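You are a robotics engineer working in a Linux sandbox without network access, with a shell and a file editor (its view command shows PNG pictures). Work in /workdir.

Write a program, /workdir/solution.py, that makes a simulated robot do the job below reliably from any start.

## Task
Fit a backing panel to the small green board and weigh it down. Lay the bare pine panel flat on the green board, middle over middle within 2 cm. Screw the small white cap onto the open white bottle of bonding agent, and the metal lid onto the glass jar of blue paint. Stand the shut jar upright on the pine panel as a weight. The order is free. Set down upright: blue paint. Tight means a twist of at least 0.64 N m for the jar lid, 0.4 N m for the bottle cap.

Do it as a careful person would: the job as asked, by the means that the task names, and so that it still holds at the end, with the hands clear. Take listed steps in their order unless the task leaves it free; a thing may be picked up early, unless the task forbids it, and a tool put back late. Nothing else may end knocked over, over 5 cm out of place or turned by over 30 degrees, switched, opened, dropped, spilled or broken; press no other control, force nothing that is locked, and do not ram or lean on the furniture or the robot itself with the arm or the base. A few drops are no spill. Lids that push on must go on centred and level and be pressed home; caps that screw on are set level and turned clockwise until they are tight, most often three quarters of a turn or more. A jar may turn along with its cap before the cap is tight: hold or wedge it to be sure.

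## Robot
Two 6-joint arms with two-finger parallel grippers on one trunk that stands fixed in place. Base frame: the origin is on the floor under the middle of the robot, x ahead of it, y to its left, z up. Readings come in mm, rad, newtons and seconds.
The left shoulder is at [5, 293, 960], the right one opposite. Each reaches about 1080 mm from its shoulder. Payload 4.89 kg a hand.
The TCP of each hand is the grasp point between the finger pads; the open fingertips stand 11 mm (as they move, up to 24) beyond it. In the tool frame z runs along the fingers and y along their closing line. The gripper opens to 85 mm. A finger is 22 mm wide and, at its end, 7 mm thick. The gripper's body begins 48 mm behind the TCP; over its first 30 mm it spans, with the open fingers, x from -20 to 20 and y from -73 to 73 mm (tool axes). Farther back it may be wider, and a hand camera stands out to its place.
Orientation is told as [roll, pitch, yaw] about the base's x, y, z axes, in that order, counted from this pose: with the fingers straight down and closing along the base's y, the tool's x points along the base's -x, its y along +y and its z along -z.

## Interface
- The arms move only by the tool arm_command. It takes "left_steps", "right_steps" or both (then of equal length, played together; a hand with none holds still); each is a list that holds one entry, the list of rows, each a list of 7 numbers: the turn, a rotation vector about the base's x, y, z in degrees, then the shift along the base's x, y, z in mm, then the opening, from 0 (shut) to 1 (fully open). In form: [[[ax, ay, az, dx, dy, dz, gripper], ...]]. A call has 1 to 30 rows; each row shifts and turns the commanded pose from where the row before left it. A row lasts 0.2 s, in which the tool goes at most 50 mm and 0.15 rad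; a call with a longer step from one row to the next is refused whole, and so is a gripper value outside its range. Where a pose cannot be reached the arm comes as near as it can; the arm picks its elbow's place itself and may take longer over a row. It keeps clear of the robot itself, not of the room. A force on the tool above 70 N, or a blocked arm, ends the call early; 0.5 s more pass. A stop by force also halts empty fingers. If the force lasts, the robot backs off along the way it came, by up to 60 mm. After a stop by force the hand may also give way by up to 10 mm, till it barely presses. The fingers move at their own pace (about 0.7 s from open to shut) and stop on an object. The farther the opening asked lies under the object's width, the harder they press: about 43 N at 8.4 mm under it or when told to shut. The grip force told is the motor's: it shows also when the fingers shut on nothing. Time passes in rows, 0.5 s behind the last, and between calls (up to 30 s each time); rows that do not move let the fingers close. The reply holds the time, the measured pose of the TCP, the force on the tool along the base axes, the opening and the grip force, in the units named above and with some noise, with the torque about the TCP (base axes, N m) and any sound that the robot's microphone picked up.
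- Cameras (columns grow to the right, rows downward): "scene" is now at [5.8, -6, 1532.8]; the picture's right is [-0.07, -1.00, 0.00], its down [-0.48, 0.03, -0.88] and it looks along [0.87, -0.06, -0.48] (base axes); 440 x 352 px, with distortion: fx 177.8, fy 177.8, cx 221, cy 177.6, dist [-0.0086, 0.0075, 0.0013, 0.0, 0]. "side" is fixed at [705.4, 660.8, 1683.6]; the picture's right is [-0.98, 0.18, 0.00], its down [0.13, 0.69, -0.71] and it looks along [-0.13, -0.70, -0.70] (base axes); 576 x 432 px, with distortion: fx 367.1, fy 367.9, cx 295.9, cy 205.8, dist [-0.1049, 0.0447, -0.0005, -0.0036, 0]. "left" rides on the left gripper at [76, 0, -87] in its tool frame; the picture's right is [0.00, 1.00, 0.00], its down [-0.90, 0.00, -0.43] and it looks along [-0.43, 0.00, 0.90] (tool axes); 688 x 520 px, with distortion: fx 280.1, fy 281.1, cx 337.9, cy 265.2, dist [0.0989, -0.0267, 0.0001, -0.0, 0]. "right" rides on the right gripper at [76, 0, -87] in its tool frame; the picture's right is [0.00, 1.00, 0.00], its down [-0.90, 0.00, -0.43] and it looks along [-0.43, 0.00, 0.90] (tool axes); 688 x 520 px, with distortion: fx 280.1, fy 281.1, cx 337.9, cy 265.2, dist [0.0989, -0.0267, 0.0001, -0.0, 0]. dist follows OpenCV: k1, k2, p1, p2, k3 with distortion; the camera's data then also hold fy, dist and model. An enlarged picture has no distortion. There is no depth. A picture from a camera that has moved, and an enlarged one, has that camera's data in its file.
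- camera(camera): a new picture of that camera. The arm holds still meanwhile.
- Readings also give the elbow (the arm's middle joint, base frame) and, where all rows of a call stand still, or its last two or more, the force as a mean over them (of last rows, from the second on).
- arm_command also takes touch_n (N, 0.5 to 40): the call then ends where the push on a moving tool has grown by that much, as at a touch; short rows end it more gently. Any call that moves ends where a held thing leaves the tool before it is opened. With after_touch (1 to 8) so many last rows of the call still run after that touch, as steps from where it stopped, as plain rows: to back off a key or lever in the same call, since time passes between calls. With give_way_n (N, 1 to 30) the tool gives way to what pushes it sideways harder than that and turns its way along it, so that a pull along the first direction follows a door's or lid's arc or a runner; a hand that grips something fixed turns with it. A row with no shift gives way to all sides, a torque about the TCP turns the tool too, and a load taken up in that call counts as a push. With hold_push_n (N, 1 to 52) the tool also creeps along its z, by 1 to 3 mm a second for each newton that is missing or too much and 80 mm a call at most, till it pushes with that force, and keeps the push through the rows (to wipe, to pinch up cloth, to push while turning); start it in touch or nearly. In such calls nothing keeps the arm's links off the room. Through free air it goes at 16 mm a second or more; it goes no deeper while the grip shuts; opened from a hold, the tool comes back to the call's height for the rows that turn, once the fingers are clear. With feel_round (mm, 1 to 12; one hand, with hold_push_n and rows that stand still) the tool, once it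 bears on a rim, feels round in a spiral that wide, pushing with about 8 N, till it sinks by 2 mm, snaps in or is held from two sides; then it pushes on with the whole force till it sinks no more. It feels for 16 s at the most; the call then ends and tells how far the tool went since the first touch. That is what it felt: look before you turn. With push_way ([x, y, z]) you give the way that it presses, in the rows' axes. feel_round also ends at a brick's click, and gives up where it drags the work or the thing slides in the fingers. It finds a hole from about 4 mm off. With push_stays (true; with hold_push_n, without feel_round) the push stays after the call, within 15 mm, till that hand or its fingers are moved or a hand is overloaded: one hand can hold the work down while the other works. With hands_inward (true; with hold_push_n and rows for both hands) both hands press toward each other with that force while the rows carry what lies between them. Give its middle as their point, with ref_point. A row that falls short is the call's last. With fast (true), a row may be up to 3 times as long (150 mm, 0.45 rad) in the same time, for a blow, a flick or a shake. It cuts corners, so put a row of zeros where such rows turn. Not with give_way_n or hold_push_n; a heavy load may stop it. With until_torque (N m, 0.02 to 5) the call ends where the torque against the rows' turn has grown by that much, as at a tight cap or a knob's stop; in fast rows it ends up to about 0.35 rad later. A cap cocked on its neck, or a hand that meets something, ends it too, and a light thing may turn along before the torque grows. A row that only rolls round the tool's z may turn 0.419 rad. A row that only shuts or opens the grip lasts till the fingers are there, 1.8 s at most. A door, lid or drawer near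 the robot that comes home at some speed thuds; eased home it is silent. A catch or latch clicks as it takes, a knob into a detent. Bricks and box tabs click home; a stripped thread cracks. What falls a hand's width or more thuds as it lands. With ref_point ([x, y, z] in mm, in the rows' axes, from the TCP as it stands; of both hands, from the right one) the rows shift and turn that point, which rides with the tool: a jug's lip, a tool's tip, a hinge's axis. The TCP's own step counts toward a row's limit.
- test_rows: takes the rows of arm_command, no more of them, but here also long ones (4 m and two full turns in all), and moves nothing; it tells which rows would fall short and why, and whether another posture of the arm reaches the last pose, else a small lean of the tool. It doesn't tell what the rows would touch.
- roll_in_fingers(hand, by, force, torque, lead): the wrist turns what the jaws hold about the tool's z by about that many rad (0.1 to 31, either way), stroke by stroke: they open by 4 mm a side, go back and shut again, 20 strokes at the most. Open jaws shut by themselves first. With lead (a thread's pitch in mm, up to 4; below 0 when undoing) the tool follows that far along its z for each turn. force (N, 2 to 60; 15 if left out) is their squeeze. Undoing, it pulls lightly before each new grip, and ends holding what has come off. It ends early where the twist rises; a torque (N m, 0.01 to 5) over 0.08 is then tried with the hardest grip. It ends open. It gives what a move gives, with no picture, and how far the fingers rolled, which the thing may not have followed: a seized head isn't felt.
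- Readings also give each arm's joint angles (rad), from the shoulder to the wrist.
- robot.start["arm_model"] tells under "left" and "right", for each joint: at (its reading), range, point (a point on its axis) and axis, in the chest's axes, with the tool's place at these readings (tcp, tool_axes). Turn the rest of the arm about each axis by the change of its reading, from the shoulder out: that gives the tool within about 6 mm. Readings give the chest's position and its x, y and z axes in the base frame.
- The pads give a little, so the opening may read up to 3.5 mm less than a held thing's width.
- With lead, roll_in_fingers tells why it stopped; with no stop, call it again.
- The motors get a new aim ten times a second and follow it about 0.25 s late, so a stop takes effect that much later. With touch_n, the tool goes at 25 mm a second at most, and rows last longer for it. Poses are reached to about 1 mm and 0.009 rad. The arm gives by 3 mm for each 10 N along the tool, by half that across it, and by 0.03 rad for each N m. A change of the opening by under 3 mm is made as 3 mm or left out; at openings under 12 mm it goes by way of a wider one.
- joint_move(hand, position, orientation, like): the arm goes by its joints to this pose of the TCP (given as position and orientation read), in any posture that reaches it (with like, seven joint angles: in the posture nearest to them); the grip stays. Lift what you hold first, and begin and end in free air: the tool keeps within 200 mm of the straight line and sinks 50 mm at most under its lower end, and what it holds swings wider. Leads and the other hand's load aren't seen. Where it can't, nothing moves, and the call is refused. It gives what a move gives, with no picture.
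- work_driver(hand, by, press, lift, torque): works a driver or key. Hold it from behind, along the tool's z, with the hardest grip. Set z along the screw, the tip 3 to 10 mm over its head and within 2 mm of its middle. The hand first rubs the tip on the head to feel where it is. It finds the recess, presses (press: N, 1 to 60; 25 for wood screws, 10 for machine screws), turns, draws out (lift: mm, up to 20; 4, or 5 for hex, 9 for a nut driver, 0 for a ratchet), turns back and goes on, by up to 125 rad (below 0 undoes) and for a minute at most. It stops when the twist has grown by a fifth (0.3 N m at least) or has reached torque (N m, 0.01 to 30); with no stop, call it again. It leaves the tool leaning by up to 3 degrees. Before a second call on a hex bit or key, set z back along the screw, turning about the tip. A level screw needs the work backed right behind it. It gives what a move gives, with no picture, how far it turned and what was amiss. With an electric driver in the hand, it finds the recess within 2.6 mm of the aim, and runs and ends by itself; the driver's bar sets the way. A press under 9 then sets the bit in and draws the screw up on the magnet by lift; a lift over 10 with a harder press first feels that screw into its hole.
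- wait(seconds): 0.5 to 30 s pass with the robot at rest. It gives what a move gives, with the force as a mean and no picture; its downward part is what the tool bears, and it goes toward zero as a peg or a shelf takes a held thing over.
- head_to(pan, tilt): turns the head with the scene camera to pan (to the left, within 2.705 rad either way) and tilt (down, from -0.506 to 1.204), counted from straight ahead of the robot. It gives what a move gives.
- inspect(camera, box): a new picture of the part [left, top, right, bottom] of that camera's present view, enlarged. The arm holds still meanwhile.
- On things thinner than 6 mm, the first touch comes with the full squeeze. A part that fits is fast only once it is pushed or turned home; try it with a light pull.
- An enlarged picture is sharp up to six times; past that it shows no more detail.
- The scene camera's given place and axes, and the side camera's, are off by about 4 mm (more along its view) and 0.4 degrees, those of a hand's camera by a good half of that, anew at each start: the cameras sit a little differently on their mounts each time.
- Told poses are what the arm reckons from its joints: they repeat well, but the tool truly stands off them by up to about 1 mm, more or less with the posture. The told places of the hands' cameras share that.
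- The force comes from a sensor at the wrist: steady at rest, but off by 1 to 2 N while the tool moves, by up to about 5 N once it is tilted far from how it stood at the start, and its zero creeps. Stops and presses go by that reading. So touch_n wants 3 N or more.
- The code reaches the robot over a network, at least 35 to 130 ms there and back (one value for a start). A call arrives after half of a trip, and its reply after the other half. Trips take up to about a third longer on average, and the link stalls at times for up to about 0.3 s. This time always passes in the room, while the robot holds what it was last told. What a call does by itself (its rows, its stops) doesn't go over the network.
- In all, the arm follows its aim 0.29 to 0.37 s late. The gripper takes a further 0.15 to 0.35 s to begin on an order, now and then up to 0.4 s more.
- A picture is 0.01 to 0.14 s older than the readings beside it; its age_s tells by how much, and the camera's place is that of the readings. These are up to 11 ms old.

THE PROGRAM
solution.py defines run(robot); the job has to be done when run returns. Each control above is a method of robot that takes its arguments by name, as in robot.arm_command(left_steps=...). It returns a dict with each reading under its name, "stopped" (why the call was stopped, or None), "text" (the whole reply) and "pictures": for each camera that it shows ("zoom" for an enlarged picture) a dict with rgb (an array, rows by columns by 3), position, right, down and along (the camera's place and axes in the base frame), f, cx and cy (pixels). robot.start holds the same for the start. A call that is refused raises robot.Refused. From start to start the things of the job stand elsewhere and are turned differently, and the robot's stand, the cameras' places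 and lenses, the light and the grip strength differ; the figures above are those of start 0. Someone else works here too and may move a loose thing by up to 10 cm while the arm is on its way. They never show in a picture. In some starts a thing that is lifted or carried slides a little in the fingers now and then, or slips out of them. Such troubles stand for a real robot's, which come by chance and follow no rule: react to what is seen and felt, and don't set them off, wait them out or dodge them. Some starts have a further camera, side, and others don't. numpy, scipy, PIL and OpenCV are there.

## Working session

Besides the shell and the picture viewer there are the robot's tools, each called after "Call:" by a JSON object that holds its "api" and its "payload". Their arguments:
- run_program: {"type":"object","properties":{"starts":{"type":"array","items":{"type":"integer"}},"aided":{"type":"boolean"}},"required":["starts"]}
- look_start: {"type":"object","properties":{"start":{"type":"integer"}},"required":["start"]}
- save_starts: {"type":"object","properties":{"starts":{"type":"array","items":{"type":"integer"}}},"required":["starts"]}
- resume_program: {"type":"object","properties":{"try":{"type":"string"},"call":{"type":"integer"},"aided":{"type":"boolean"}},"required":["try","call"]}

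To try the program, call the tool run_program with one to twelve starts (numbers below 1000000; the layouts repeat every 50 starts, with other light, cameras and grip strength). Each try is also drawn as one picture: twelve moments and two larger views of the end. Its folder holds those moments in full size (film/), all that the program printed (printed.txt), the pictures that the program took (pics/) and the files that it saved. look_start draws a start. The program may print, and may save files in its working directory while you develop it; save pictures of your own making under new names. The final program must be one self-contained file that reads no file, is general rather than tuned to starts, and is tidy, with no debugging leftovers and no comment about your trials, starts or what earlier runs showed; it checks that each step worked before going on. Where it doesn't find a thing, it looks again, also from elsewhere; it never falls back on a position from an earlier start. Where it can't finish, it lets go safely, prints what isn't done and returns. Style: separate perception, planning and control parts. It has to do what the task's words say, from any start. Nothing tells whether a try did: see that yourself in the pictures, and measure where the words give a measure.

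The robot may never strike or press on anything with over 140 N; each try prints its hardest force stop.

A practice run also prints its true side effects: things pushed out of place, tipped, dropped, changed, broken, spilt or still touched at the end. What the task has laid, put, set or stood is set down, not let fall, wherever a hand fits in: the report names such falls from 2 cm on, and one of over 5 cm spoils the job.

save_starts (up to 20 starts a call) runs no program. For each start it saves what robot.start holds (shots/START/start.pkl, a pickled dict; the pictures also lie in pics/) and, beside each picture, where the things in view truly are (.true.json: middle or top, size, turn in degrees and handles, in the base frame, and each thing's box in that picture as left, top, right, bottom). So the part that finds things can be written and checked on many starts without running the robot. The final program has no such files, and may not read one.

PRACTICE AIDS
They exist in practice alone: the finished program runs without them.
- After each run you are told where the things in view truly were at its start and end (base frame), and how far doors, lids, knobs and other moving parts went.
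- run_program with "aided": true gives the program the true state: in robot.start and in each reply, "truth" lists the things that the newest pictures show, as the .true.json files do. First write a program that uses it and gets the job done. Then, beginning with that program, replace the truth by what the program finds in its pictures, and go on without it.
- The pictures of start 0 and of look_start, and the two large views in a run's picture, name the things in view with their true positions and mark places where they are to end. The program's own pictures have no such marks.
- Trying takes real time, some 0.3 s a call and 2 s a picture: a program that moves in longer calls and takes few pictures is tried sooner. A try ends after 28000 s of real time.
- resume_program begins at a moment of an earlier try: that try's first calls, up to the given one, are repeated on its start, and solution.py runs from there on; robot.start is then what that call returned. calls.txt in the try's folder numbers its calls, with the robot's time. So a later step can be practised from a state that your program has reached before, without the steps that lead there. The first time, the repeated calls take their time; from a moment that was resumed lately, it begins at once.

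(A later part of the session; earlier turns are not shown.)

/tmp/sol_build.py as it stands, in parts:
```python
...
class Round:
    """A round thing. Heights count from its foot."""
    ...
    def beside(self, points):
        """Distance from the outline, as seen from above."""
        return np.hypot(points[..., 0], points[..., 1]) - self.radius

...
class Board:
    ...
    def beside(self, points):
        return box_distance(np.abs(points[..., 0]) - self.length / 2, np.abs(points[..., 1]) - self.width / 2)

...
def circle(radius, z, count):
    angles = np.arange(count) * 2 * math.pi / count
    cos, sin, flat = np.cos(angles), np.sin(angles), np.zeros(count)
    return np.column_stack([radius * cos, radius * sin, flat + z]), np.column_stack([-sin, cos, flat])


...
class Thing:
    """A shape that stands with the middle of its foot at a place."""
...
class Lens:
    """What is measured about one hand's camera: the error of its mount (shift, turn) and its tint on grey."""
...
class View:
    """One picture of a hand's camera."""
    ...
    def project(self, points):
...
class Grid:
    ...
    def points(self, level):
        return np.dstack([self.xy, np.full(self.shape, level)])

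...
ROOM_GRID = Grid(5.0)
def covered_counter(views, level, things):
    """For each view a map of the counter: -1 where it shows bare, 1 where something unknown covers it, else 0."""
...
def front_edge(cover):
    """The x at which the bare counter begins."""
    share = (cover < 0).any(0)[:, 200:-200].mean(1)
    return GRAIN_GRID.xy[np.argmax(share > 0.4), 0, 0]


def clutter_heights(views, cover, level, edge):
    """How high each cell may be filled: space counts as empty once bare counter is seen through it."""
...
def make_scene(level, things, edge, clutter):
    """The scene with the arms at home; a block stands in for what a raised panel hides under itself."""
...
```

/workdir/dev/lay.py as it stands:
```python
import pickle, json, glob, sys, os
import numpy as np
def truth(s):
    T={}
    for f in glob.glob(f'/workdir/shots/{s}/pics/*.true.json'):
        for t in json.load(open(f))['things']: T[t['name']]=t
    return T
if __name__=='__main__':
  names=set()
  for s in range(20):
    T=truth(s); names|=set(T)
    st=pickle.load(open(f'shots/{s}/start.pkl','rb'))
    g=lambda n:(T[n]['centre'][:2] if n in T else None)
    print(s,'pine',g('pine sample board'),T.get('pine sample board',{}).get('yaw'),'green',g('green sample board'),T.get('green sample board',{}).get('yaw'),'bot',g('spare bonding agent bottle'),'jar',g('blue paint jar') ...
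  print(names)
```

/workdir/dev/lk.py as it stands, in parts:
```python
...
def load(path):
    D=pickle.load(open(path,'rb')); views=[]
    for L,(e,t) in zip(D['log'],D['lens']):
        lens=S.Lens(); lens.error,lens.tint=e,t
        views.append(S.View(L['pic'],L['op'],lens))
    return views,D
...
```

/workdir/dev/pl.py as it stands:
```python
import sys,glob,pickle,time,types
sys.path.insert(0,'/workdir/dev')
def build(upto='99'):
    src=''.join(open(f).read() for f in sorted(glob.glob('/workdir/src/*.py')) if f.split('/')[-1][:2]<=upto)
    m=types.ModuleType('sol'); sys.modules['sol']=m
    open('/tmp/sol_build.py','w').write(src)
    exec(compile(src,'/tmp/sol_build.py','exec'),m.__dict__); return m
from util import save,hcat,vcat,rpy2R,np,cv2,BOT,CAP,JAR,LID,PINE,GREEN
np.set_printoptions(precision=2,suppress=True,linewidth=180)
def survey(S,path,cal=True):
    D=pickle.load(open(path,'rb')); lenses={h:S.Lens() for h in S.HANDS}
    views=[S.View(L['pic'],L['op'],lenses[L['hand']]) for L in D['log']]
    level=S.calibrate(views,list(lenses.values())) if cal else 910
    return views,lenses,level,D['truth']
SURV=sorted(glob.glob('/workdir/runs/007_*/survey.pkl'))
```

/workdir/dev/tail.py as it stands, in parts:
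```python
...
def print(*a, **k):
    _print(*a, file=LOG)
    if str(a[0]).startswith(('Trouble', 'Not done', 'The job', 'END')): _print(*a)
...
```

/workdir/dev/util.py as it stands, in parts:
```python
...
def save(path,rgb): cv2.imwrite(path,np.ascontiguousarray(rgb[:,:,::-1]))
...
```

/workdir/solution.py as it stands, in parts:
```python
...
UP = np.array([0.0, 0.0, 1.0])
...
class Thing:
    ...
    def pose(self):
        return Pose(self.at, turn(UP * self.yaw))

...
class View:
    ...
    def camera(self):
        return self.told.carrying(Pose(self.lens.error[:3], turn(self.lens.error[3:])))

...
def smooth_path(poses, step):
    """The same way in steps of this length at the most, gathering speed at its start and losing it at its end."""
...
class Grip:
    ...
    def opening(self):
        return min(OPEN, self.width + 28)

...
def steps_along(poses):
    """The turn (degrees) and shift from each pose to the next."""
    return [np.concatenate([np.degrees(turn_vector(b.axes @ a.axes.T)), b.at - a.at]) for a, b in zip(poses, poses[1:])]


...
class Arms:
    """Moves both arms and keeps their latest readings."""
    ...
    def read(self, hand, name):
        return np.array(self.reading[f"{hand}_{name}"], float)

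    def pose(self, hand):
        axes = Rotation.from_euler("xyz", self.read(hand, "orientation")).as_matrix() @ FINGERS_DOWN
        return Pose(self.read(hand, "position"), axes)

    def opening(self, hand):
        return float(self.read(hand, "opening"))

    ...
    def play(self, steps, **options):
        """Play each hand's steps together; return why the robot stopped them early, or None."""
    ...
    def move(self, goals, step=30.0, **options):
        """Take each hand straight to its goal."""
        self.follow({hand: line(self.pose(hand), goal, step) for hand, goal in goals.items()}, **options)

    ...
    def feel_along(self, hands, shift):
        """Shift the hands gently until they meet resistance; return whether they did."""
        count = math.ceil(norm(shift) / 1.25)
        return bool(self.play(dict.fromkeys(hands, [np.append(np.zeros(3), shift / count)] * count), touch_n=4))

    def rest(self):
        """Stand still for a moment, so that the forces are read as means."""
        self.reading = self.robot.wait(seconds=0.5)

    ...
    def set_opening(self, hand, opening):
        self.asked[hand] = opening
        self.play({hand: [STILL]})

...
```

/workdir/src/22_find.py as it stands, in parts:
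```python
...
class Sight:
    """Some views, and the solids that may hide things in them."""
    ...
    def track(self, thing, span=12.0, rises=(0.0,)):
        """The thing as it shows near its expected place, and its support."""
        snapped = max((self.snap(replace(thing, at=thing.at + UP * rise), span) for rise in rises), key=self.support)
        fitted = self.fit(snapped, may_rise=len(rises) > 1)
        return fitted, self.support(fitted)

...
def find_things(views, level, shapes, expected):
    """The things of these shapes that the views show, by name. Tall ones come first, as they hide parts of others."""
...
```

View /workdir/runs/020_start24/film.png

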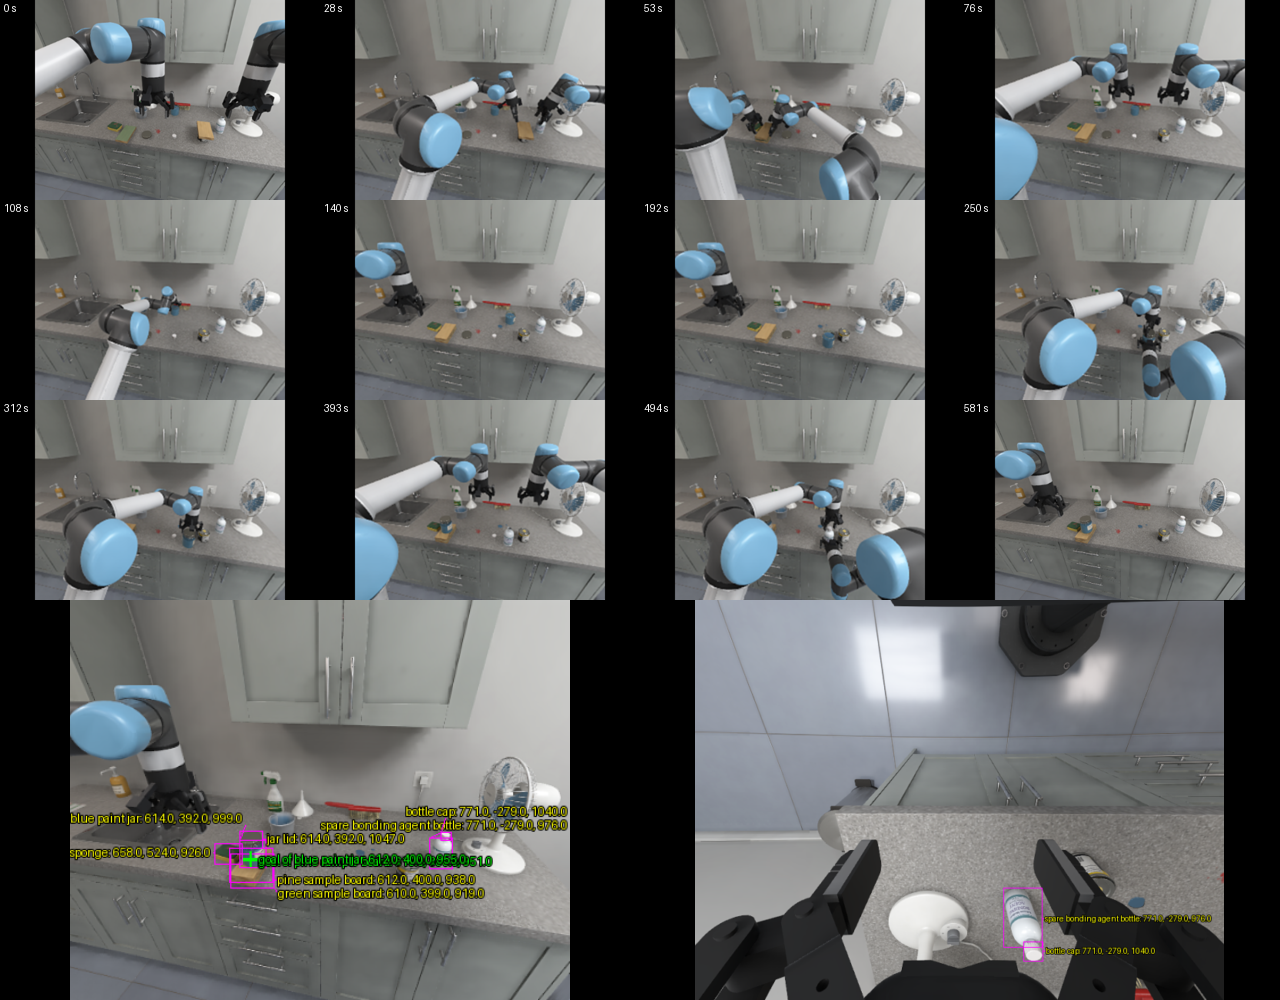

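View /workdir/runs/020_start28/film.png

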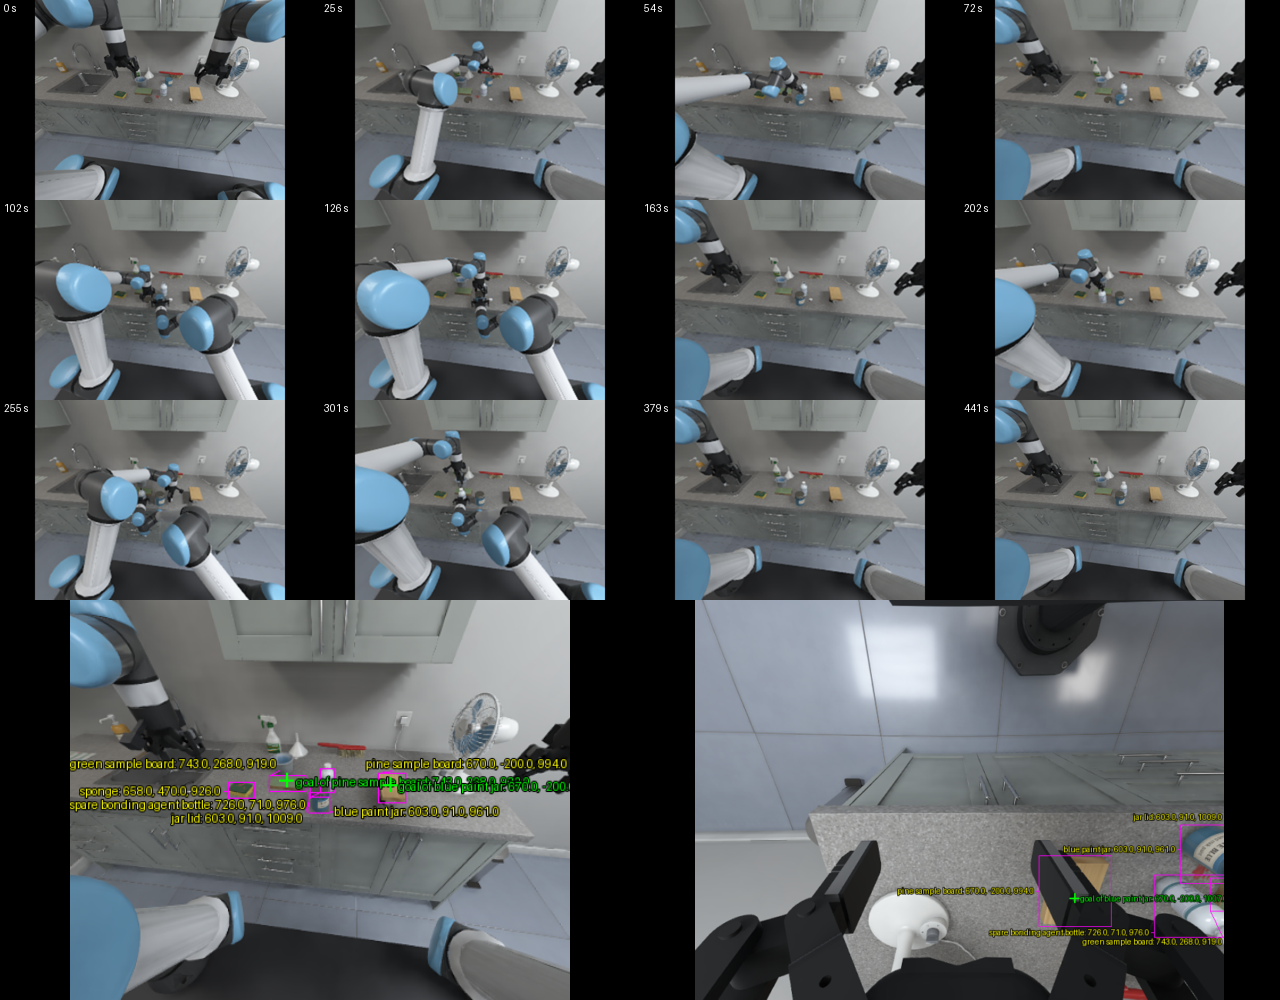

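View /workdir/runs/020_start23/film.png

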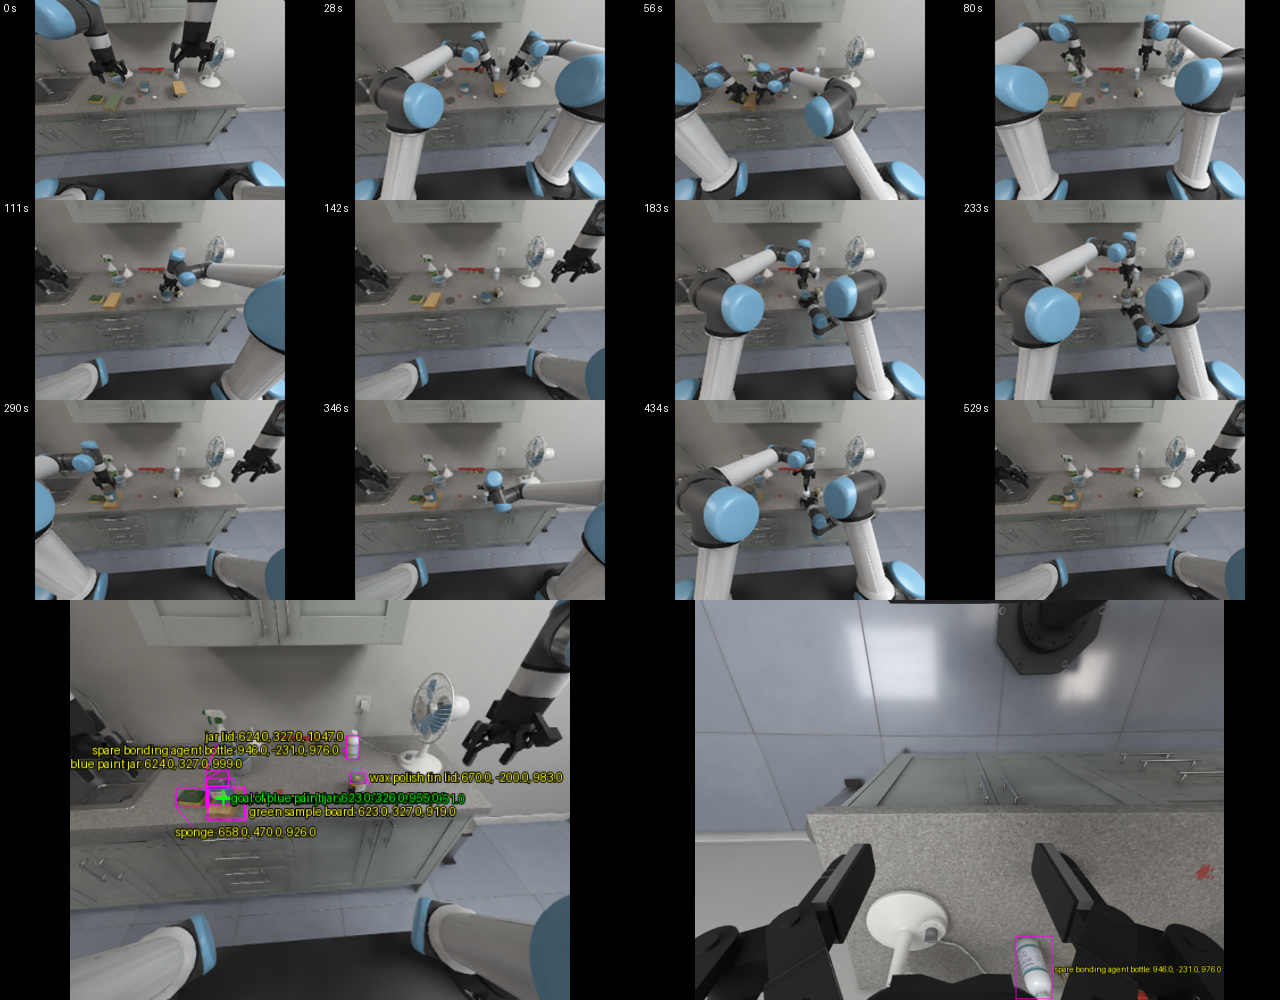

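```bash
cd /workdir; awk '/STEP carry bottle/{p=1} p{print} p&&/SURVEY/{p=0}' runs/020_start23/log.txt | grep -v track | cut -c1-150; grep -h -A12 '"desk fan' shots/*/pics/*scene*.true.json | tr -d ' \n' | cut -c1-900
```

```text
STEP carry bottle [ 945.78 -231.96  909.49] -> [606.   -90.   909.49] right lean 45
   #145 t322 r16 [885.7, -231.8, 1102.9] F[1.4, -0.4, 1.1] M0.05 op52.5 g0.0 q0.06   
   #147 t323 r2 [887.8, -232.1, 1102.4] F[1.2, 0.1, 0.8] M-0.01 op52.5 g0.1 q0.06   
   #148 t327 r15 [936.7, -232.3, 1053.8] F[1.5, 0.5, 1.0] M-0.05 op52.5 g0.1 q0.05 {'touch_n': 8}  
   #149 t329 r1 [936.7, -232.3, 1053.8] F[1.0, 0.4, 1.2] M-0.03 op25.5 g31.4 q0.05   
   #150 t336 r30 [595.4, -90.1, 1065.7] F[1.2, -0.1, -2.2] M0.0 op25.5 g31.3 q0.34   
   #151 t337 r1 [595.4, -90.1, 1065.8] F[1.1, 0.0, -2.0] M-0.01 op25.5 g32.1 q0.34   
   #152 t338 r2 [595.1, -90.2, 1063.7] F[1.2, 0.4, -1.7] M-0.04 op25.5 g32.2 q0.34   
   #153 t341 r16 [595.1, -90.6, 1053.8] F[1.7, 0.6, -0.9] M-0.06 op25.5 g31.8 q0.34 {'touch_n': 4} stopped in row 12 (right hand): the force on the to
   #154 t343 r2 [595.1, -90.4, 1053.7] F[2.2, 1.2, 5.9] M-0.06 op25.5 g31.9 q0.34   
   #155 t344 r1 [595.2, -90.4, 1053.8] F[1.6, 0.5, 1.6] M-0.06 op29.0 g0.0 q0.34   
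   #156 t346 r1 [595.2, -90.4, 1053.8] F[2.0, 0.4, 1.4] M-0.06 op52.5 g0.1 q0.34   
   #157 t348 r8 [545.7, -90.8, 1099.4] F[1.5, 0.1, 0.8] M-0.02 op52.5 g0.0 q0.38   
   #158 t352 r13 [399.5, -429.4, 1229.9] F[0.0, -0.1, 0.1] M-0.02 op52.5 g0.2 q-0.44   
   #159 t354 l6 [600.0, 339.8, 1229.8] F[-0.7, -0.6, -0.4] M0.06 op85.0 g0.0 q-0.11 r6 [600.0, -340.3, 1230.4] F[-0.2, -0.6, 0.2] M0.01 op85.0 g0.0 q-
   #162 t356 l6 [619.7, 134.8, 1229.4] F[-1.0, 0.1, -0.8] M0.04 op85.0 g0.0 q0.28 r6 [620.1, -134.4, 1229.6] F[0.1, -0.4, 0.3] M0.0 op85.0 g0.2 q0.28 
   #165 t360 l13 [720.8, 229.8, 1151.2] F[-1.0, 0.4, 0.0] M0.02 op85.0 g0.1 q-1.31 r13 [719.7, -230.9, 1150.1] F[-0.1, -0.1, 0.6] M0.0 op85.0 g0.0 q-1
SURVEY #167 t360 level 909.5 cpu 4.8  
STEP carry bottle [604.15 -90.42 909.49] -> [ 947.47 -232.1   909.49] right lean 30
   #213 t480 r13 [569.5, -110.5, 1070.8] F[1.0, 0.3, 0.9] M-0.01 op85.0 g0.1 q-0.23   
   #215 t482 r2 [571.3, -110.0, 1069.9] F[0.6, 0.3, 1.1] M-0.01 op85.0 g0.1 q-0.23   
   #216 t485 r15 [601.0, -92.2, 1009.8] F[0.1, 0.7, 0.6] M-0.05 op85.0 g0.1 q-0.20 {'touch_n': 8}  
   #217 t488 r1 [601.0, -92.1, 1010.1] F[0.2, 1.0, 0.7] M-0.09 op56.7 g31.0 q-0.20   
   #218 t495 r30 [940.6, -231.6, 1022.5] F[0.1, 0.4, -2.7] M-0.03 op56.7 g31.8 q-0.47   ['the right forearm leant on something, up to 6 N']
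   #219 t496 r2 [942.8, -233.9, 1021.9] F[0.6, 1.0, -2.1] M-0.06 op56.7 g31.6 q-0.47   ['the right forearm leant on something, up to 7 N']
   #220 t497 r2 [942.7, -234.4, 1020.8] F[-0.1, 0.9, -1.7] M-0.07 op56.7 g31.5 q-0.47   ['the right forearm leant on something, up to 13 N']
   #221 t500 r16 [942.3, -234.7, 1010.1] F[0.5, 0.2, -1.3] M0.0 op56.7 g32.2 q-0.47 {'touch_n': 4} stopped in row 12 (right hand): the force on the to
   #222 t501 r2 [942.2, -234.1, 1009.9] F[0.1, 0.7, 4.7] M-0.02 op56.7 g31.8 q-0.47   ['the right forearm leant on something, up to 8 N']
   #223 t504 r1 [942.0, -233.9, 1010.0] F[0.2, 0.5, 0.7] M-0.03 op60.5 g0.0 q-0.47   ['the right forearm leant on something, up to 6 N']
   #224 t506 r1 [942.0, -233.7, 1010.2] F[0.3, 0.4, 1.1] M-0.03 op85.0 g0.1 q-0.47   
   #225 t508 r9 [912.5, -252.2, 1067.5] F[0.3, 0.6, 0.1] M-0.03 op85.0 g0.0 q-0.49   ['the right forearm leant on something, up to 5 N']
   #226 t513 r19 [398.8, -430.0, 1229.0] F[-0.3, -0.2, 0.6] M-0.01 op85.0 g0.1 q-0.44   ['the right forearm leant on something, up to 4 N']
   #227 t515 l6 [600.0, 340.0, 1229.8] F[-1.0, -0.8, 0.4] M0.07 op85.0 g0.0 q-0.11 r6 [600.6, -339.5, 1229.7] F[0.1, -0.7, 0.0] M0.03 op85.0 g0.1 q-0.
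   #230 t517 l6 [620.0, 135.0, 1230.0] F[-1.0, -0.6, -0.4] M0.07 op85.0 g0.1 q0.27 r6 [620.0, -135.2, 1230.8] F[0.3, -0.8, 0.7] M0.0 op85.0 g0.0 q0.28
   #233 t521 l13 [719.4, 230.1, 1149.6] F[-1.5, 0.3, 0.6] M0.03 op85.0 g0.0 q-1.31 r13 [719.5, -230.3, 1150.4] F[0.2, 0.1, 0.4] M-0.03 op85.0 g0.1 q-1
SURVEY #235 t521 level 909.5 cpu 4.7  
```

```bash
cd /workdir; grep -c "leant" runs/*/log.txt | grep -v ":0"; grep -ho "\['[^]]*\]$" runs/0{14,17,18,19,20}*/log.txt | sed 's/[-0-9.]\+/N/g' | sort | uniq -c | sort -rn | head -20; ls shots | head -30; ls shots/1 shots/1/pics; python - <<'E'
import json,glob
seen=set()
for f in glob.glob('/workdir/shots/*/pics/*.true.json')+glob.glob('/workdir/shots/*/*.true.json'):
    d=json.load(open(f)); L=d if isinstance(d,list) else d.get('things',d)
    for t in L:
        if t['name'] not in seen:
            seen.add(t['name']); print(f.split('/')[3],{k:v for k,v in t.items() if k!='box'})
E
```

```text
runs/020_start23/log.txt:8
      8 ['the right forearm leant on something, up to N N']
      4 ['fingers rolled: N', 'strokes: N']
      1 ['heard: thud']
0
1
10
11
12
13
14
15
16
17
18
19
2
3
4
5
6
7
8
9
shots/1:
pics
start.pkl

shots/1/pics:
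000_left.json
000_left.png
000_left.true.json
000_right.json
000_right.png
000_right.true.json
000_scene.json
000_scene.png
000_scene.true.json
000_side.json
000_side.png
000_side.true.json
3 {'name': 'pine sample board', 'centre': [670.0, -200.0, 994.0], 'size': [160.0, 89.0, 19.0], 'yaw': 180.0, 'tilt': 0, 'foot_top_z': [985.0, 1004.0]}
3 {'name': 'green sample board', 'centre': [650.0, 350.0, 919.0], 'size': [160.0, 89.0, 19.0], 'yaw': -180.0, 'tilt': 0, 'foot_top_z': [910.0, 929.0]}
3 {'name': 'spare bonding agent bottle', 'centre': [771.0, 57.0, 976.0], 'size': [59.0, 59.0, 133.0], 'yaw': -138.0, 'tilt': 0, 'foot_top_z': [910.0, 1043.0]}
3 {'name': 'blue paint jar', 'centre': [909.0, 39.0, 961.0], 'size': [82.0, 82.0, 103.0], 'yaw': -34.0, 'tilt': 0, 'foot_top_z': [910.0, 1013.0]}
3 {'name': 'jar lid', 'centre': [630.0, 200.0, 917.0], 'size': [74.0, 73.0, 15.0], 'yaw': -180.0, 'tilt': 0, 'foot_top_z': [910.0, 925.0]}
3 {'name': 'sponge', 'centre': [658.0, 470.0, 926.0], 'corners': [[680.0, 421.0, 913.0], [695.0, 509.0, 913.0], [636.0, 519.0, 927.0], [621.0, 431.0, 939.0]], 'top_z': 942.0}
8 {'name': 'wax polish tin', 'centre': [670.0, -250.0, 945.0], 'size': [72.0, 72.0, 71.0], 'yaw': 180.0, 'tilt': 0, 'foot_top_z': [910.0, 981.0]}
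8 {'name': 'bottle cap', 'centre': [650.0, -50.0, 918.0], 'size': [30.0, 30.0, 16.0], 'yaw': 180.0, 'tilt': 0, 'foot_top_z': [910.0, 926.0]}
```

```bash
cd /workdir; cat dev/lk.py; cat dev/p1.py; ls runs/020_start23 runs/020_start23/film
```

```text
from pl import *
S=build('31')
from dataclasses import replace
TN = {'pine panel': PINE, 'green board': GREEN, 'bottle': BOT,'paint jar': JAR, 'jar lid': LID, 'bottle cap': CAP}
def load(path):
    D=pickle.load(open(path,'rb')); views=[]
    for L,(e,t) in zip(D['log'],D['lens']):
        lens=S.Lens(); lens.error,lens.tint=e,t
        views.append(S.View(L['pic'],L['op'],lens))
    return views,D
def true_thing(D,shape):
    T=D['truth'][TN[shape.name]]
    return S.Thing(shape,np.array([*T['centre'][:2],T['foot_top_z'][0]]),np.radians(T['yaw'])*isinstance(shape,S.Board))
def draw(view,things,solids=(),z=1,cols=((255,0,0),(0,255,0),(0,255,255),(255,255,0))):
    im=cv2.resize((255*(view.rgb/255)**.8).astype(np.uint8),None,fx=z,fy=z,interpolation=cv2.INTER_CUBIC)
    for t,c in zip(things,cols):
        for v,p,tg in S.Sight([view],[s for s in solids if s.shape.name!=t.shape.name]).edges(t):
            for u in v.project(p): cv2.circle(im,tuple(np.rint((u+.5)*z-.5).astype(int)),1,c,-1)
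    return im
def crop(view,im,P,half,z):
    u=(view.project(np.array(P,float))*z).astype(int); h=int(half*z)
    im=np.pad(im,((h,h),(h,h),(0,0))); u=np.clip(u,0,None)
    return im[u[1]:u[1]+2*h,u[0]:u[0]+2*h]
from pl import *
from lay import truth
S=build()
from dataclasses import replace
SH={PINE:S.PANEL,GREEN:S.BOARD,JAR:S.JAR,BOT:S.BOTTLE,CAP:S.CAP,LID:S.LID}
def scene_of(f):
    views,L,level,T=survey(S,f)
    things=[S.Thing(sh,np.array([*T[n]['centre'][:2],T[n]['foot_top_z'][0]-910+level]),S.wrap(np.radians(T[n]['yaw']),np.pi)*(n in(PINE,GREEN))) for n,sh in SH.items()]
    cover=S.covered_counter(views,level,things); e=S.front_edge(cover); H=S.clutter_heights(views,cover,level,e)
    return S.make_scene(level,{t.shape.name:t for t in things},e,H)
def gs(g):
    if g is None: return None
    z=g.pose.axes[:,2]; x=g.pose.axes[:,0]
    return f"{g.hand[0]} lean{np.degrees(np.arccos(min(1,-z[2]))):.0f} cam{np.degrees(np.arctan2(x[1],x[0])):.0f}{'^' if x[2]>.01 else ''}"
if __name__=='__main__':
  for f in SURV:
    sc=scene_of(f); print(f[-21:-11],'jar',sc[S.JAR].at[:2],'bot',sc[S.BOTTLE].at[:2],'cap y',sc[S.CAP].at[1])
    t=time.time()
    try:
        l=S.plan_pinch(sc); r=S.panel_route(sc,l,sc[S.PANEL],S.laid_on(sc[S.BOARD])); print('  pinch',np.degrees(list(l.values())),[int(p.at[2]-910) for p in r][::2],round(time.time()-t,1))
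    except S.NoWay as e: print('  ',e)
    for c,k in((S.JAR,S.LID),(S.BOTTLE,S.CAP)):
        t=time.time()
        try:
            at,g=S.plan_work_place(sc,sc[c],k); print('  ',c.name,at,gs(g),g and round(g.gap(sc.without(c))),g and S.carry_route(sc,g,sc[c],at)[::3,2].astype(int),round(time.time()-t,1))
        except S.NoWay as e: print('  ',e,round(time.time()-t,1))
runs/020_start23:
009_survey.pkl
014_look.pkl
026_look.pkl
030_look.pkl
043_survey.pkl
046_look.pkl
067_survey.pkl
071_look.pkl
077_look.pkl
084_look.pkl
118_survey.pkl
121_look.pkl
127_look.pkl
143_survey.pkl
146_look.pkl
167_survey.pkl
171_look.pkl
176_look.pkl
182_look.pkl
211_survey.pkl
214_look.pkl
235_survey.pkl
calls.txt
film
film.png
log.txt
pics
printed.txt
solution.py

runs/020_start23/film:
00_0s.png
01_28s.png
02_56s.png
03_80s.png
04_111s.png
05_142s.png
06_183s.png
07_233s.png
08_290s.png
09_346s.png
10_434s.png
11_529s.png
```

```bash
cd /workdir/dev; cat pl.py | head -40; cat > sv.py <<'E'
from pl import *
S=build()
from dataclasses import replace
from functools import partial
def load(path):
    D=pickle.load(open(path,'rb')); views=[]
    for L,(e,t) in zip(D['log'],D['lens']):
        lens=S.Lens(); lens.error,lens.tint=e,t
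        views.append(S.View(L['pic'],L['op'],lens))
    return views,D
ALL=[S.BOTTLE,S.JAR,S.PANEL,S.BOARD,S.CAP,S.LID,S.SHUT_BOTTLE,S.SHUT_JAR]
def scene_from(path):
    views,D=load(path); level=D['level']
    shapes=[[s for s in ALL if (s.name,s.height)==k][0] for k in D['shapes']]
    things=S.find_things(views,level,shapes,{})
    cover=S.covered_counter(views,level,things.values()); e=S.front_edge(cover)
    return S.make_scene(level,things,e,S.clutter_heights(views,cover,level,e)),views,cover
E
cat > t1.py <<'E'
from sv import *
ims=[]
for f in ['020_start23','020_start24','020_start28','018_start116']:
    sc,views,cover=scene_from(f'/workdir/runs/{f}/009_survey.pkl')
    im=cv2.applyColorMap(np.clip(sc.clutter*1.25,0,255).astype(np.uint8),cv2.COLORMAP_JET)[...,::-1].copy()
    for t in sc.things.values(): im[t.beside(S.ROOM_GRID.points(0))<0]=255
    ims.append(cv2.resize(im[::-1,::-1],None,fx=2.5,fy=2.5,interpolation=cv2.INTER_NEAREST))
    if f.endswith('24'): V=np.hstack([views[1].rgb,views[3].rgb]).astype(np.uint8)
a=np.vstack([np.hstack(ims[:2]),np.hstack(ims[2:])])
Image.fromarray(np.vstack([a,cv2.resize(V,(a.shape[1],V.shape[0]*a.shape[1]//V.shape[1]))])).save('/workdir/view/a.png')
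E
python t1.py
```

```text
import sys,glob,pickle,time,types
sys.path.insert(0,'/workdir/dev')
def build(upto='99'):
    src=''.join(open(f).read() for f in sorted(glob.glob('/workdir/src/*.py')) if f.split('/')[-1][:2]<=upto)
    m=types.ModuleType('sol'); sys.modules['sol']=m
    open('/tmp/sol_build.py','w').write(src)
    exec(compile(src,'/tmp/sol_build.py','exec'),m.__dict__); return m
from util import save,hcat,vcat,rpy2R,np,cv2,BOT,CAP,JAR,LID,PINE,GREEN
np.set_printoptions(precision=2,suppress=True,linewidth=180)
def survey(S,path,cal=True):
    D=pickle.load(open(path,'rb')); lenses={h:S.Lens() for h in S.HANDS}
    views=[S.View(L['pic'],L['op'],lenses[L['hand']]) for L in D['log']]
    level=S.calibrate(views,list(lenses.values())) if cal else 910
    return views,lenses,level,D['truth']
SURV=sorted(glob.glob('/workdir/runs/007_*/survey.pkl'))Traceback (most recent call last):
  File "/workdir/dev/t1.py", line 10, in <module>
    Image.fromarray(np.vstack([a,cv2.resize(V,(a.shape[1],V.shape[0]*a.shape[1]//V.shape[1]))])).save('/workdir/view/a.png')
    ^^^^^
NameError: name 'Image' is not defined
```

View /workdir/view/a.png

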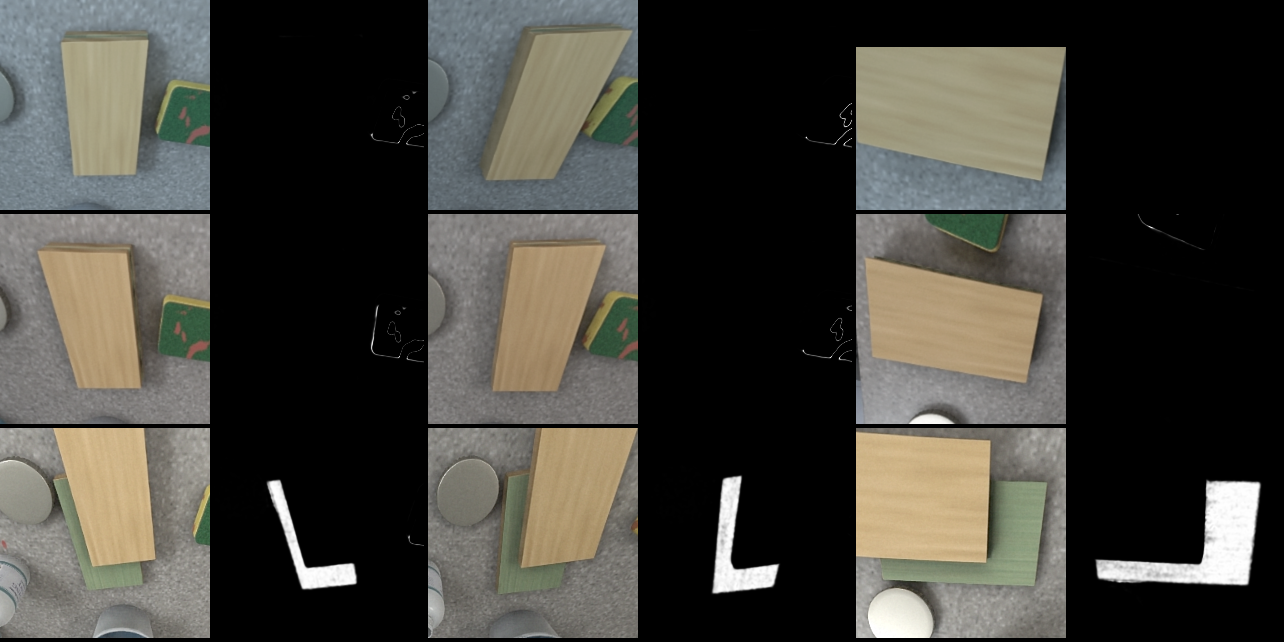

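```bash
cd /workdir/dev; sed -i '1a from PIL import Image' t1.py; sed -i 's#view/a.png#view/clut.png#' t1.py; python t1.py
```

```text
(no output)
```

View /workdir/view/clut.png

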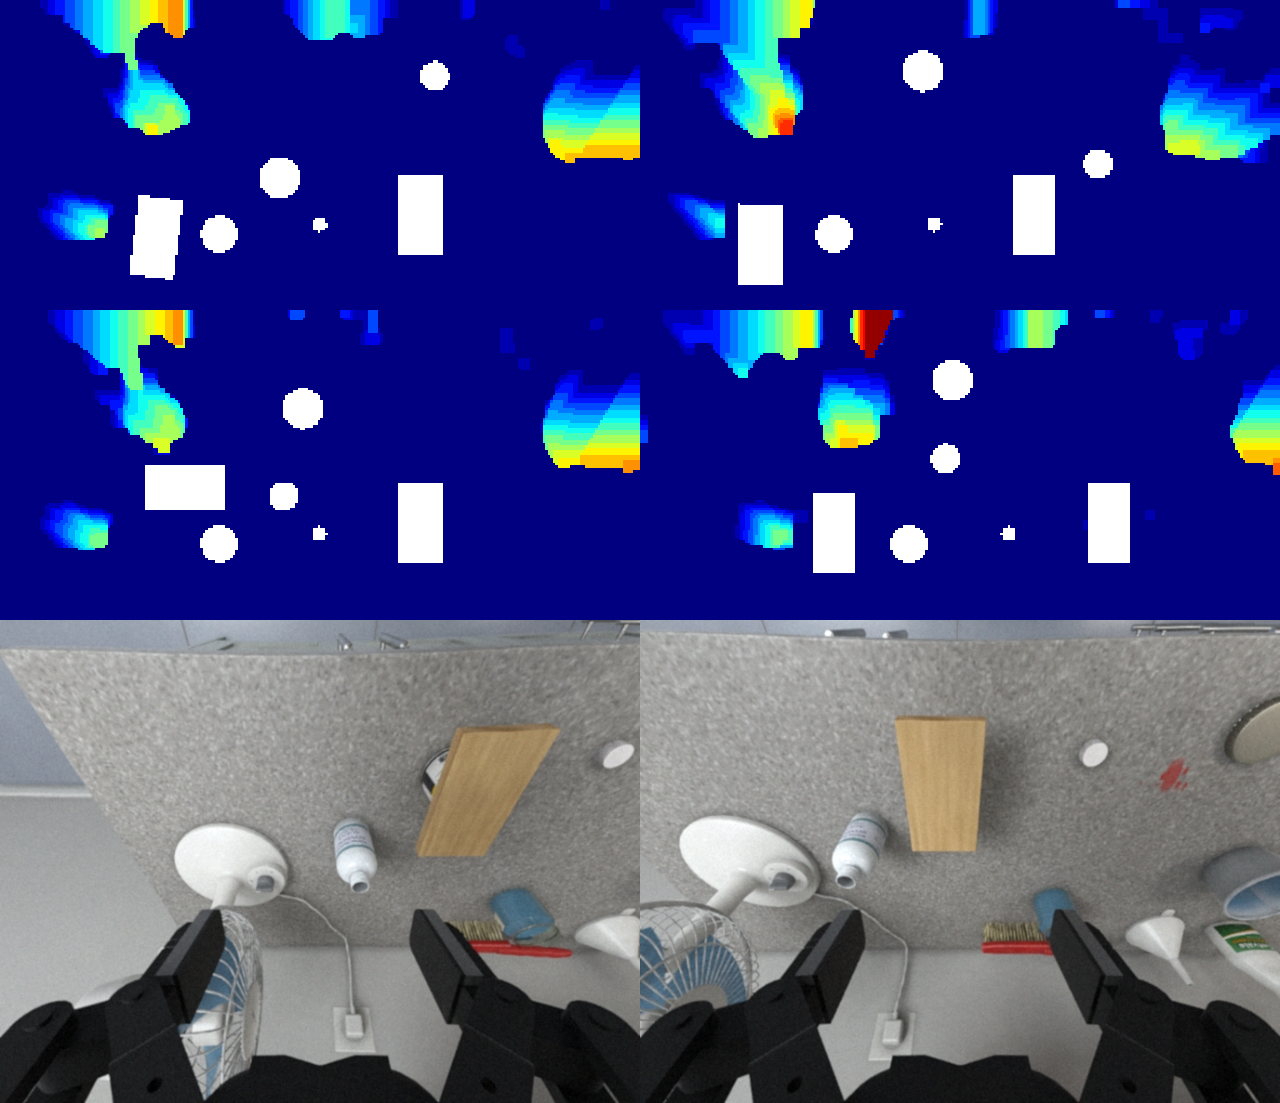

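```bash
cd /workdir/dev; cat > t2.py <<'E'
from sv import *
from PIL import Image
import json
views,D=load('/workdir/runs/020_start24/009_survey.pkl'); level=D['level']
for r in (80,85,90,95):
  for z in (5,10,15,20):
    sh=S.Round('fan',steps=((r,z),),rims=((r,z),),bands=(),flanks=(),pinch=())
    t,s=S.Sight(views).track(S.Thing(sh,np.array([858,-505,level])),span=15)
    print(r,z,t.at,round(s,2))
ims=[]
def dr(im,v,P,c):
    for u in v.project(P): cv2.circle(im,tuple(np.rint(u*2).astype(int)),1,c,-1)
def cage(c,r,dy):
    a=np.linspace(0,6.28,90); return np.column_stack([c[0]+r*np.cos(a),np.full(90,c[1]+dy),c[2]+r*np.sin(a)])
for f,c in (('shots/3',(858,-514,1175)),('shots/1',(858,-514,1175))):
  for cam in ('scene','side'):
    p=f'/workdir/{f}/start.pkl'; st=pickle.load(open(p,'rb'))
    if cam not in st['pictures']: continue
    v=S.View(st['pictures'][cam],85,S.Lens())
    im=cv2.resize(v.rgb.astype(np.uint8),None,fx=2,fy=2,interpolation=cv2.INTER_CUBIC)
    dr(im,v,cage(c,130,0),(255,0,0)); dr(im,v,cage(c,60,45),(0,255,0)); dr(im,v,S.circle(90,10,60)[0]+[858,-555,910],(0,0,255))
    u=(v.project(np.array([858,-540,1120.]))*2).astype(int); im=np.pad(im,((150,150),(150,150),(0,0)))
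    ims.append(cv2.resize(im[u[1]:u[1]+300,u[0]:u[0]+300],None,fx=1.5,fy=1.5))
v=views[3]; im=cv2.resize(v.rgb.astype(np.uint8),None,fx=2,fy=2); c=(858,-464,1175)
dr(im,v,cage(c,130,0),(255,0,0)); dr(im,v,cage(c,60,45),(0,255,0)); ims.append(im[-450:,:450])
Image.fromarray(np.hstack(ims[-3:])).save('/workdir/view/fan.png')
E
python t2.py
```

```text
80 5 [ 841.86 -488.43  911.23] 0.23
80 10 [ 842.38 -521.2   911.23] 0.2
80 15 [ 846.27 -521.47  911.23] 0.21
80 20 [ 875.17 -503.82  911.23] 0.29
85 5 [ 844.45 -490.91  911.23] 0.28
85 10 [ 841.87 -488.69  911.23] 0.28
85 15 [ 876.26 -508.54  911.23] 0.29
85 20 [ 871.05 -502.97  911.23] 0.31
90 5 [ 841.03 -494.97  911.23] 0.34
90 10 [ 874.96 -496.82  911.23] 0.35
90 15 [ 869.21 -492.08  911.23] 0.35
90 20 [ 859.96 -507.42  911.23] 0.34
95 5 [ 848.29 -506.85  911.23] 0.36
95 10 [ 844.7  -503.33  911.23] 0.37
95 15 [ 842.08 -501.06  911.23] 0.44
95 20 [ 841.21 -499.19  911.23] 0.45
```

View /workdir/view/fan.png

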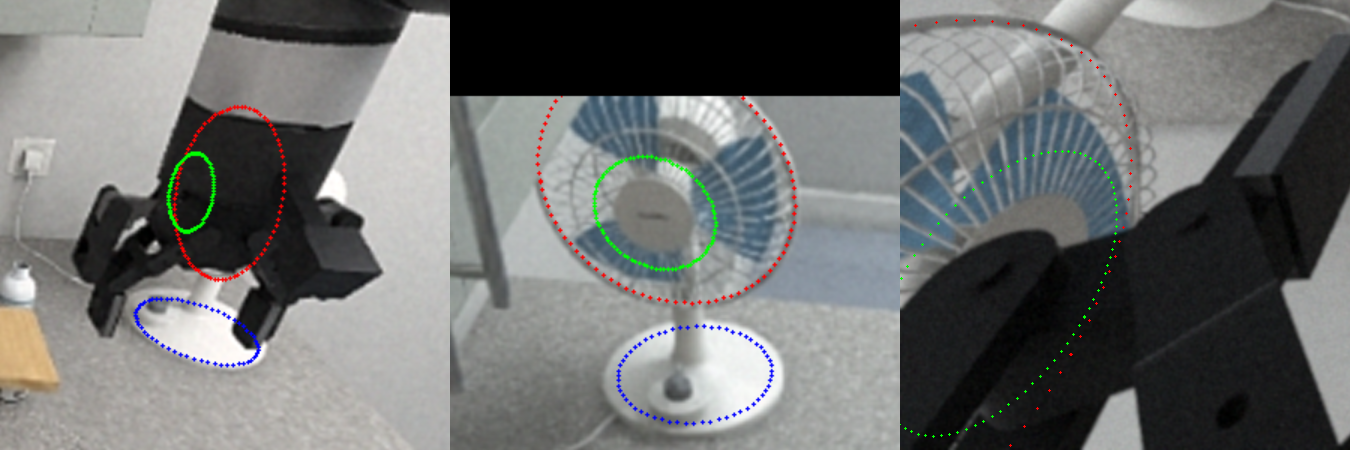

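```bash
cd /workdir; sed -n 52,55p runs/020_start24/calls.txt | cut -c1-900
```

```text
52 105.5 s arm_command
53 107.8 s arm_command
54 111.3 s arm_command
55 112.4 s wait
```

```bash
cd /workdir; cat > dev/slip.sh <<'E'
#!/bin/bash
# slip.sh hand asked step lift dx dy
cd /workdir; cat src/*.py > solution.py; cat >> solution.py <<X

def run(robot):
    np.set_printoptions(precision=1, suppress=True)
    arms = Arms(robot); hand = "$1"
    arms.set_opening(hand, $2); pose = arms.pose(hand)
    print("grip", arms.opening(hand), arms.read(hand, "grip_force"))
    up = pose + UP * $4
    poses = smooth_path([pose, up, up + np.array([$5, $6, 0])], $3)
    t = arms.reading["clock"]
    stop = arms.play({hand: steps_along(poses)})
    print(len(poses), (stop or "")[:60], "dt %.1f" % (arms.reading["clock"] - t), "moved", arms.pose(hand).at - pose.at, "op", arms.opening(hand), arms.read(hand, "grip_force"), arms.read(hand, "force"))
    arms.rest(); arms.rest(); print("op", arms.opening(hand), arms.read(hand, "grip_force"), arms.read(hand, "force"))
    at = arms.pose(hand)
    if not stop: arms.feel_along([hand], UP * -20)
    arms.set_opening(hand, 85); arms.move({hand: at + at.axes[:, 2] * -70}, 10)
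    for T in robot.camera(camera=hand)["truth"]:
        if T["name"] == "${7:-blue paint jar}": print("thing - tcp", np.array(T["centre"]) - at.at, "tilt", T["tilt"], "yaw", T["yaw"])
X
E
chmod +x dev/slip.sh; dev/slip.sh left 0 16 13 -230 -124
```

```text
(no output)
```

Call:
{"api": "resume_program", "payload": {"try": "020_start24", "call": 52, "aided": true}}

```text
start 24: the program ran to its end; ended at 117 s after 7 calls; force stops 0; side effects: none; picture: runs/021_start24/film.png
truly, at the start (base frame, mm): pine sample board middle [670.0, -150.0, 994.0], turned 180.0 degrees; green sample board middle [610.0, 399.0, 919.0], turned 179.0 degrees; spare bonding agent bottle middle [771.0, -279.0, 976.0], turned -68.0 degrees; blue paint jar middle [955.0, 73.0, 961.0], turned 64.0 degrees; wax polish tin middle [670.0, -150.0, 945.0], turned 180.0 degrees
truly, at the end (base frame, mm): pine sample board middle [612.0, 400.0, 938.0], turned 179.0 degrees; green sample board middle [610.0, 399.0, 919.0], turned 179.0 degrees; spare bonding agent bottle middle [771.0, -279.0, 976.0], turned -68.0 degrees; blue paint jar middle [946.0, 49.0, 961.0], turned 77.0 degrees; bottle cap middle [650.0, 50.0, 918.0], turned 180.0 degrees; wax polish tin lid middle [670.0, -150.0, 983.0], turned 180.0 degrees; hand brush middle [1058.0, 69.0, 949.0], turned -88.0 degrees; wax polish tin middle [670.0, -150.0, 945.0], turned 180.0 degrees; jar lid middle [630.0, 250.0, 917.0], turned 180.0 degrees; grey mixing cup middle [858.0, 370.0, 948.0], turned 180.0 degrees; funnel middle [1048.0, 330.0, 972.0], turned 180.0 degrees; desk fan plug middle [1155.0, -260.0, 1100.0], turned -90.0 degrees
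truly, parts that move: desk fan vanes turns from 0 (shut) to 180 (open) degrees: 0 at the start, 0 to 0 on the way, 0 at the end; desk fan speed dial turns from 0 (shut) to 120 (open) degrees: 0 at the start, 0 to 0 on the way, 0 at the end; top right counter drawer slides from 0 (shut) to 475 (open) mm: 0 at the start, 0 to 0 on the way, 0 at the end; cleaner spray bottle trigger turns from 0 (shut) to 20 (open) degrees: -0 at the start, -0 to -0 on the way, -0 at the end; second right counter drawer slides from 0 (shut) to 475 (open) mm: 0 at the start, 0 to 0 on the way, 0 at the end
grip 66.4 37.3
23 stopped in row 10 (left hand): the held thing left the tool; dt 2.7 moved [-86.3 -46.6  13. ] op 31.5 1.6 [-0.6  0.3 -0.8]
op 0.0 29.0 [-0.4 -0.1 -1. ]
thing - tcp [ 81.8  21.9 -69.9] tilt 0 yaw 77.0
```

```bash
cd /workdir; dev/slip.sh left 64 16 13 -230 -124
```

```text
(no output)
```

Call:
{"api": "resume_program", "payload": {"try": "020_start24", "call": 52, "aided": true}}

```text
start 24: the program ran to its end; ended at 122 s after 8 calls; force stops 0; side effects: none; picture: runs/022_start24/film.png
truly, at the start (base frame, mm): pine sample board middle [670.0, -150.0, 994.0], turned 180.0 degrees; green sample board middle [610.0, 399.0, 919.0], turned 179.0 degrees; spare bonding agent bottle middle [771.0, -279.0, 976.0], turned -68.0 degrees; blue paint jar middle [955.0, 73.0, 961.0], turned 64.0 degrees; wax polish tin middle [670.0, -150.0, 945.0], turned 180.0 degrees
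truly, at the end (base frame, mm): pine sample board middle [612.0, 400.0, 938.0], turned 179.0 degrees; green sample board middle [610.0, 399.0, 919.0], turned 179.0 degrees; spare bonding agent bottle middle [771.0, -279.0, 976.0], turned -68.0 degrees; blue paint jar middle [725.0, -51.0, 961.0], turned 64.0 degrees; wax polish tin lid middle [670.0, -150.0, 983.0], turned 180.0 degrees; wax polish tin middle [670.0, -150.0, 945.0], turned 180.0 degrees; bottle cap middle [650.0, 50.0, 918.0], turned 180.0 degrees; jar lid middle [630.0, 250.0, 917.0], turned 180.0 degrees; hand brush middle [1058.0, 69.0, 949.0], turned -88.0 degrees
truly, parts that move: top right counter drawer slides from 0 (shut) to 475 (open) mm: 0 at the start, 0 to 0 on the way, 0 at the end; desk fan speed dial turns from 0 (shut) to 120 (open) degrees: 0 at the start, 0 to 0 on the way, 0 at the end
grip 66.4 18.6
23  dt 5.1 moved [-230.2 -124.1   12.9] op 66.4 18.9 [-0.4 -0.4 -7. ]
op 66.4 19.3 [-0.4 -0.1 -7.2]
thing - tcp [  4.   -0.9 -69.6] tilt 0 yaw 64.0
```

```bash
cd /workdir; dev/slip.sh left 60 16 13 -230 -124
```

```text
(no output)
```

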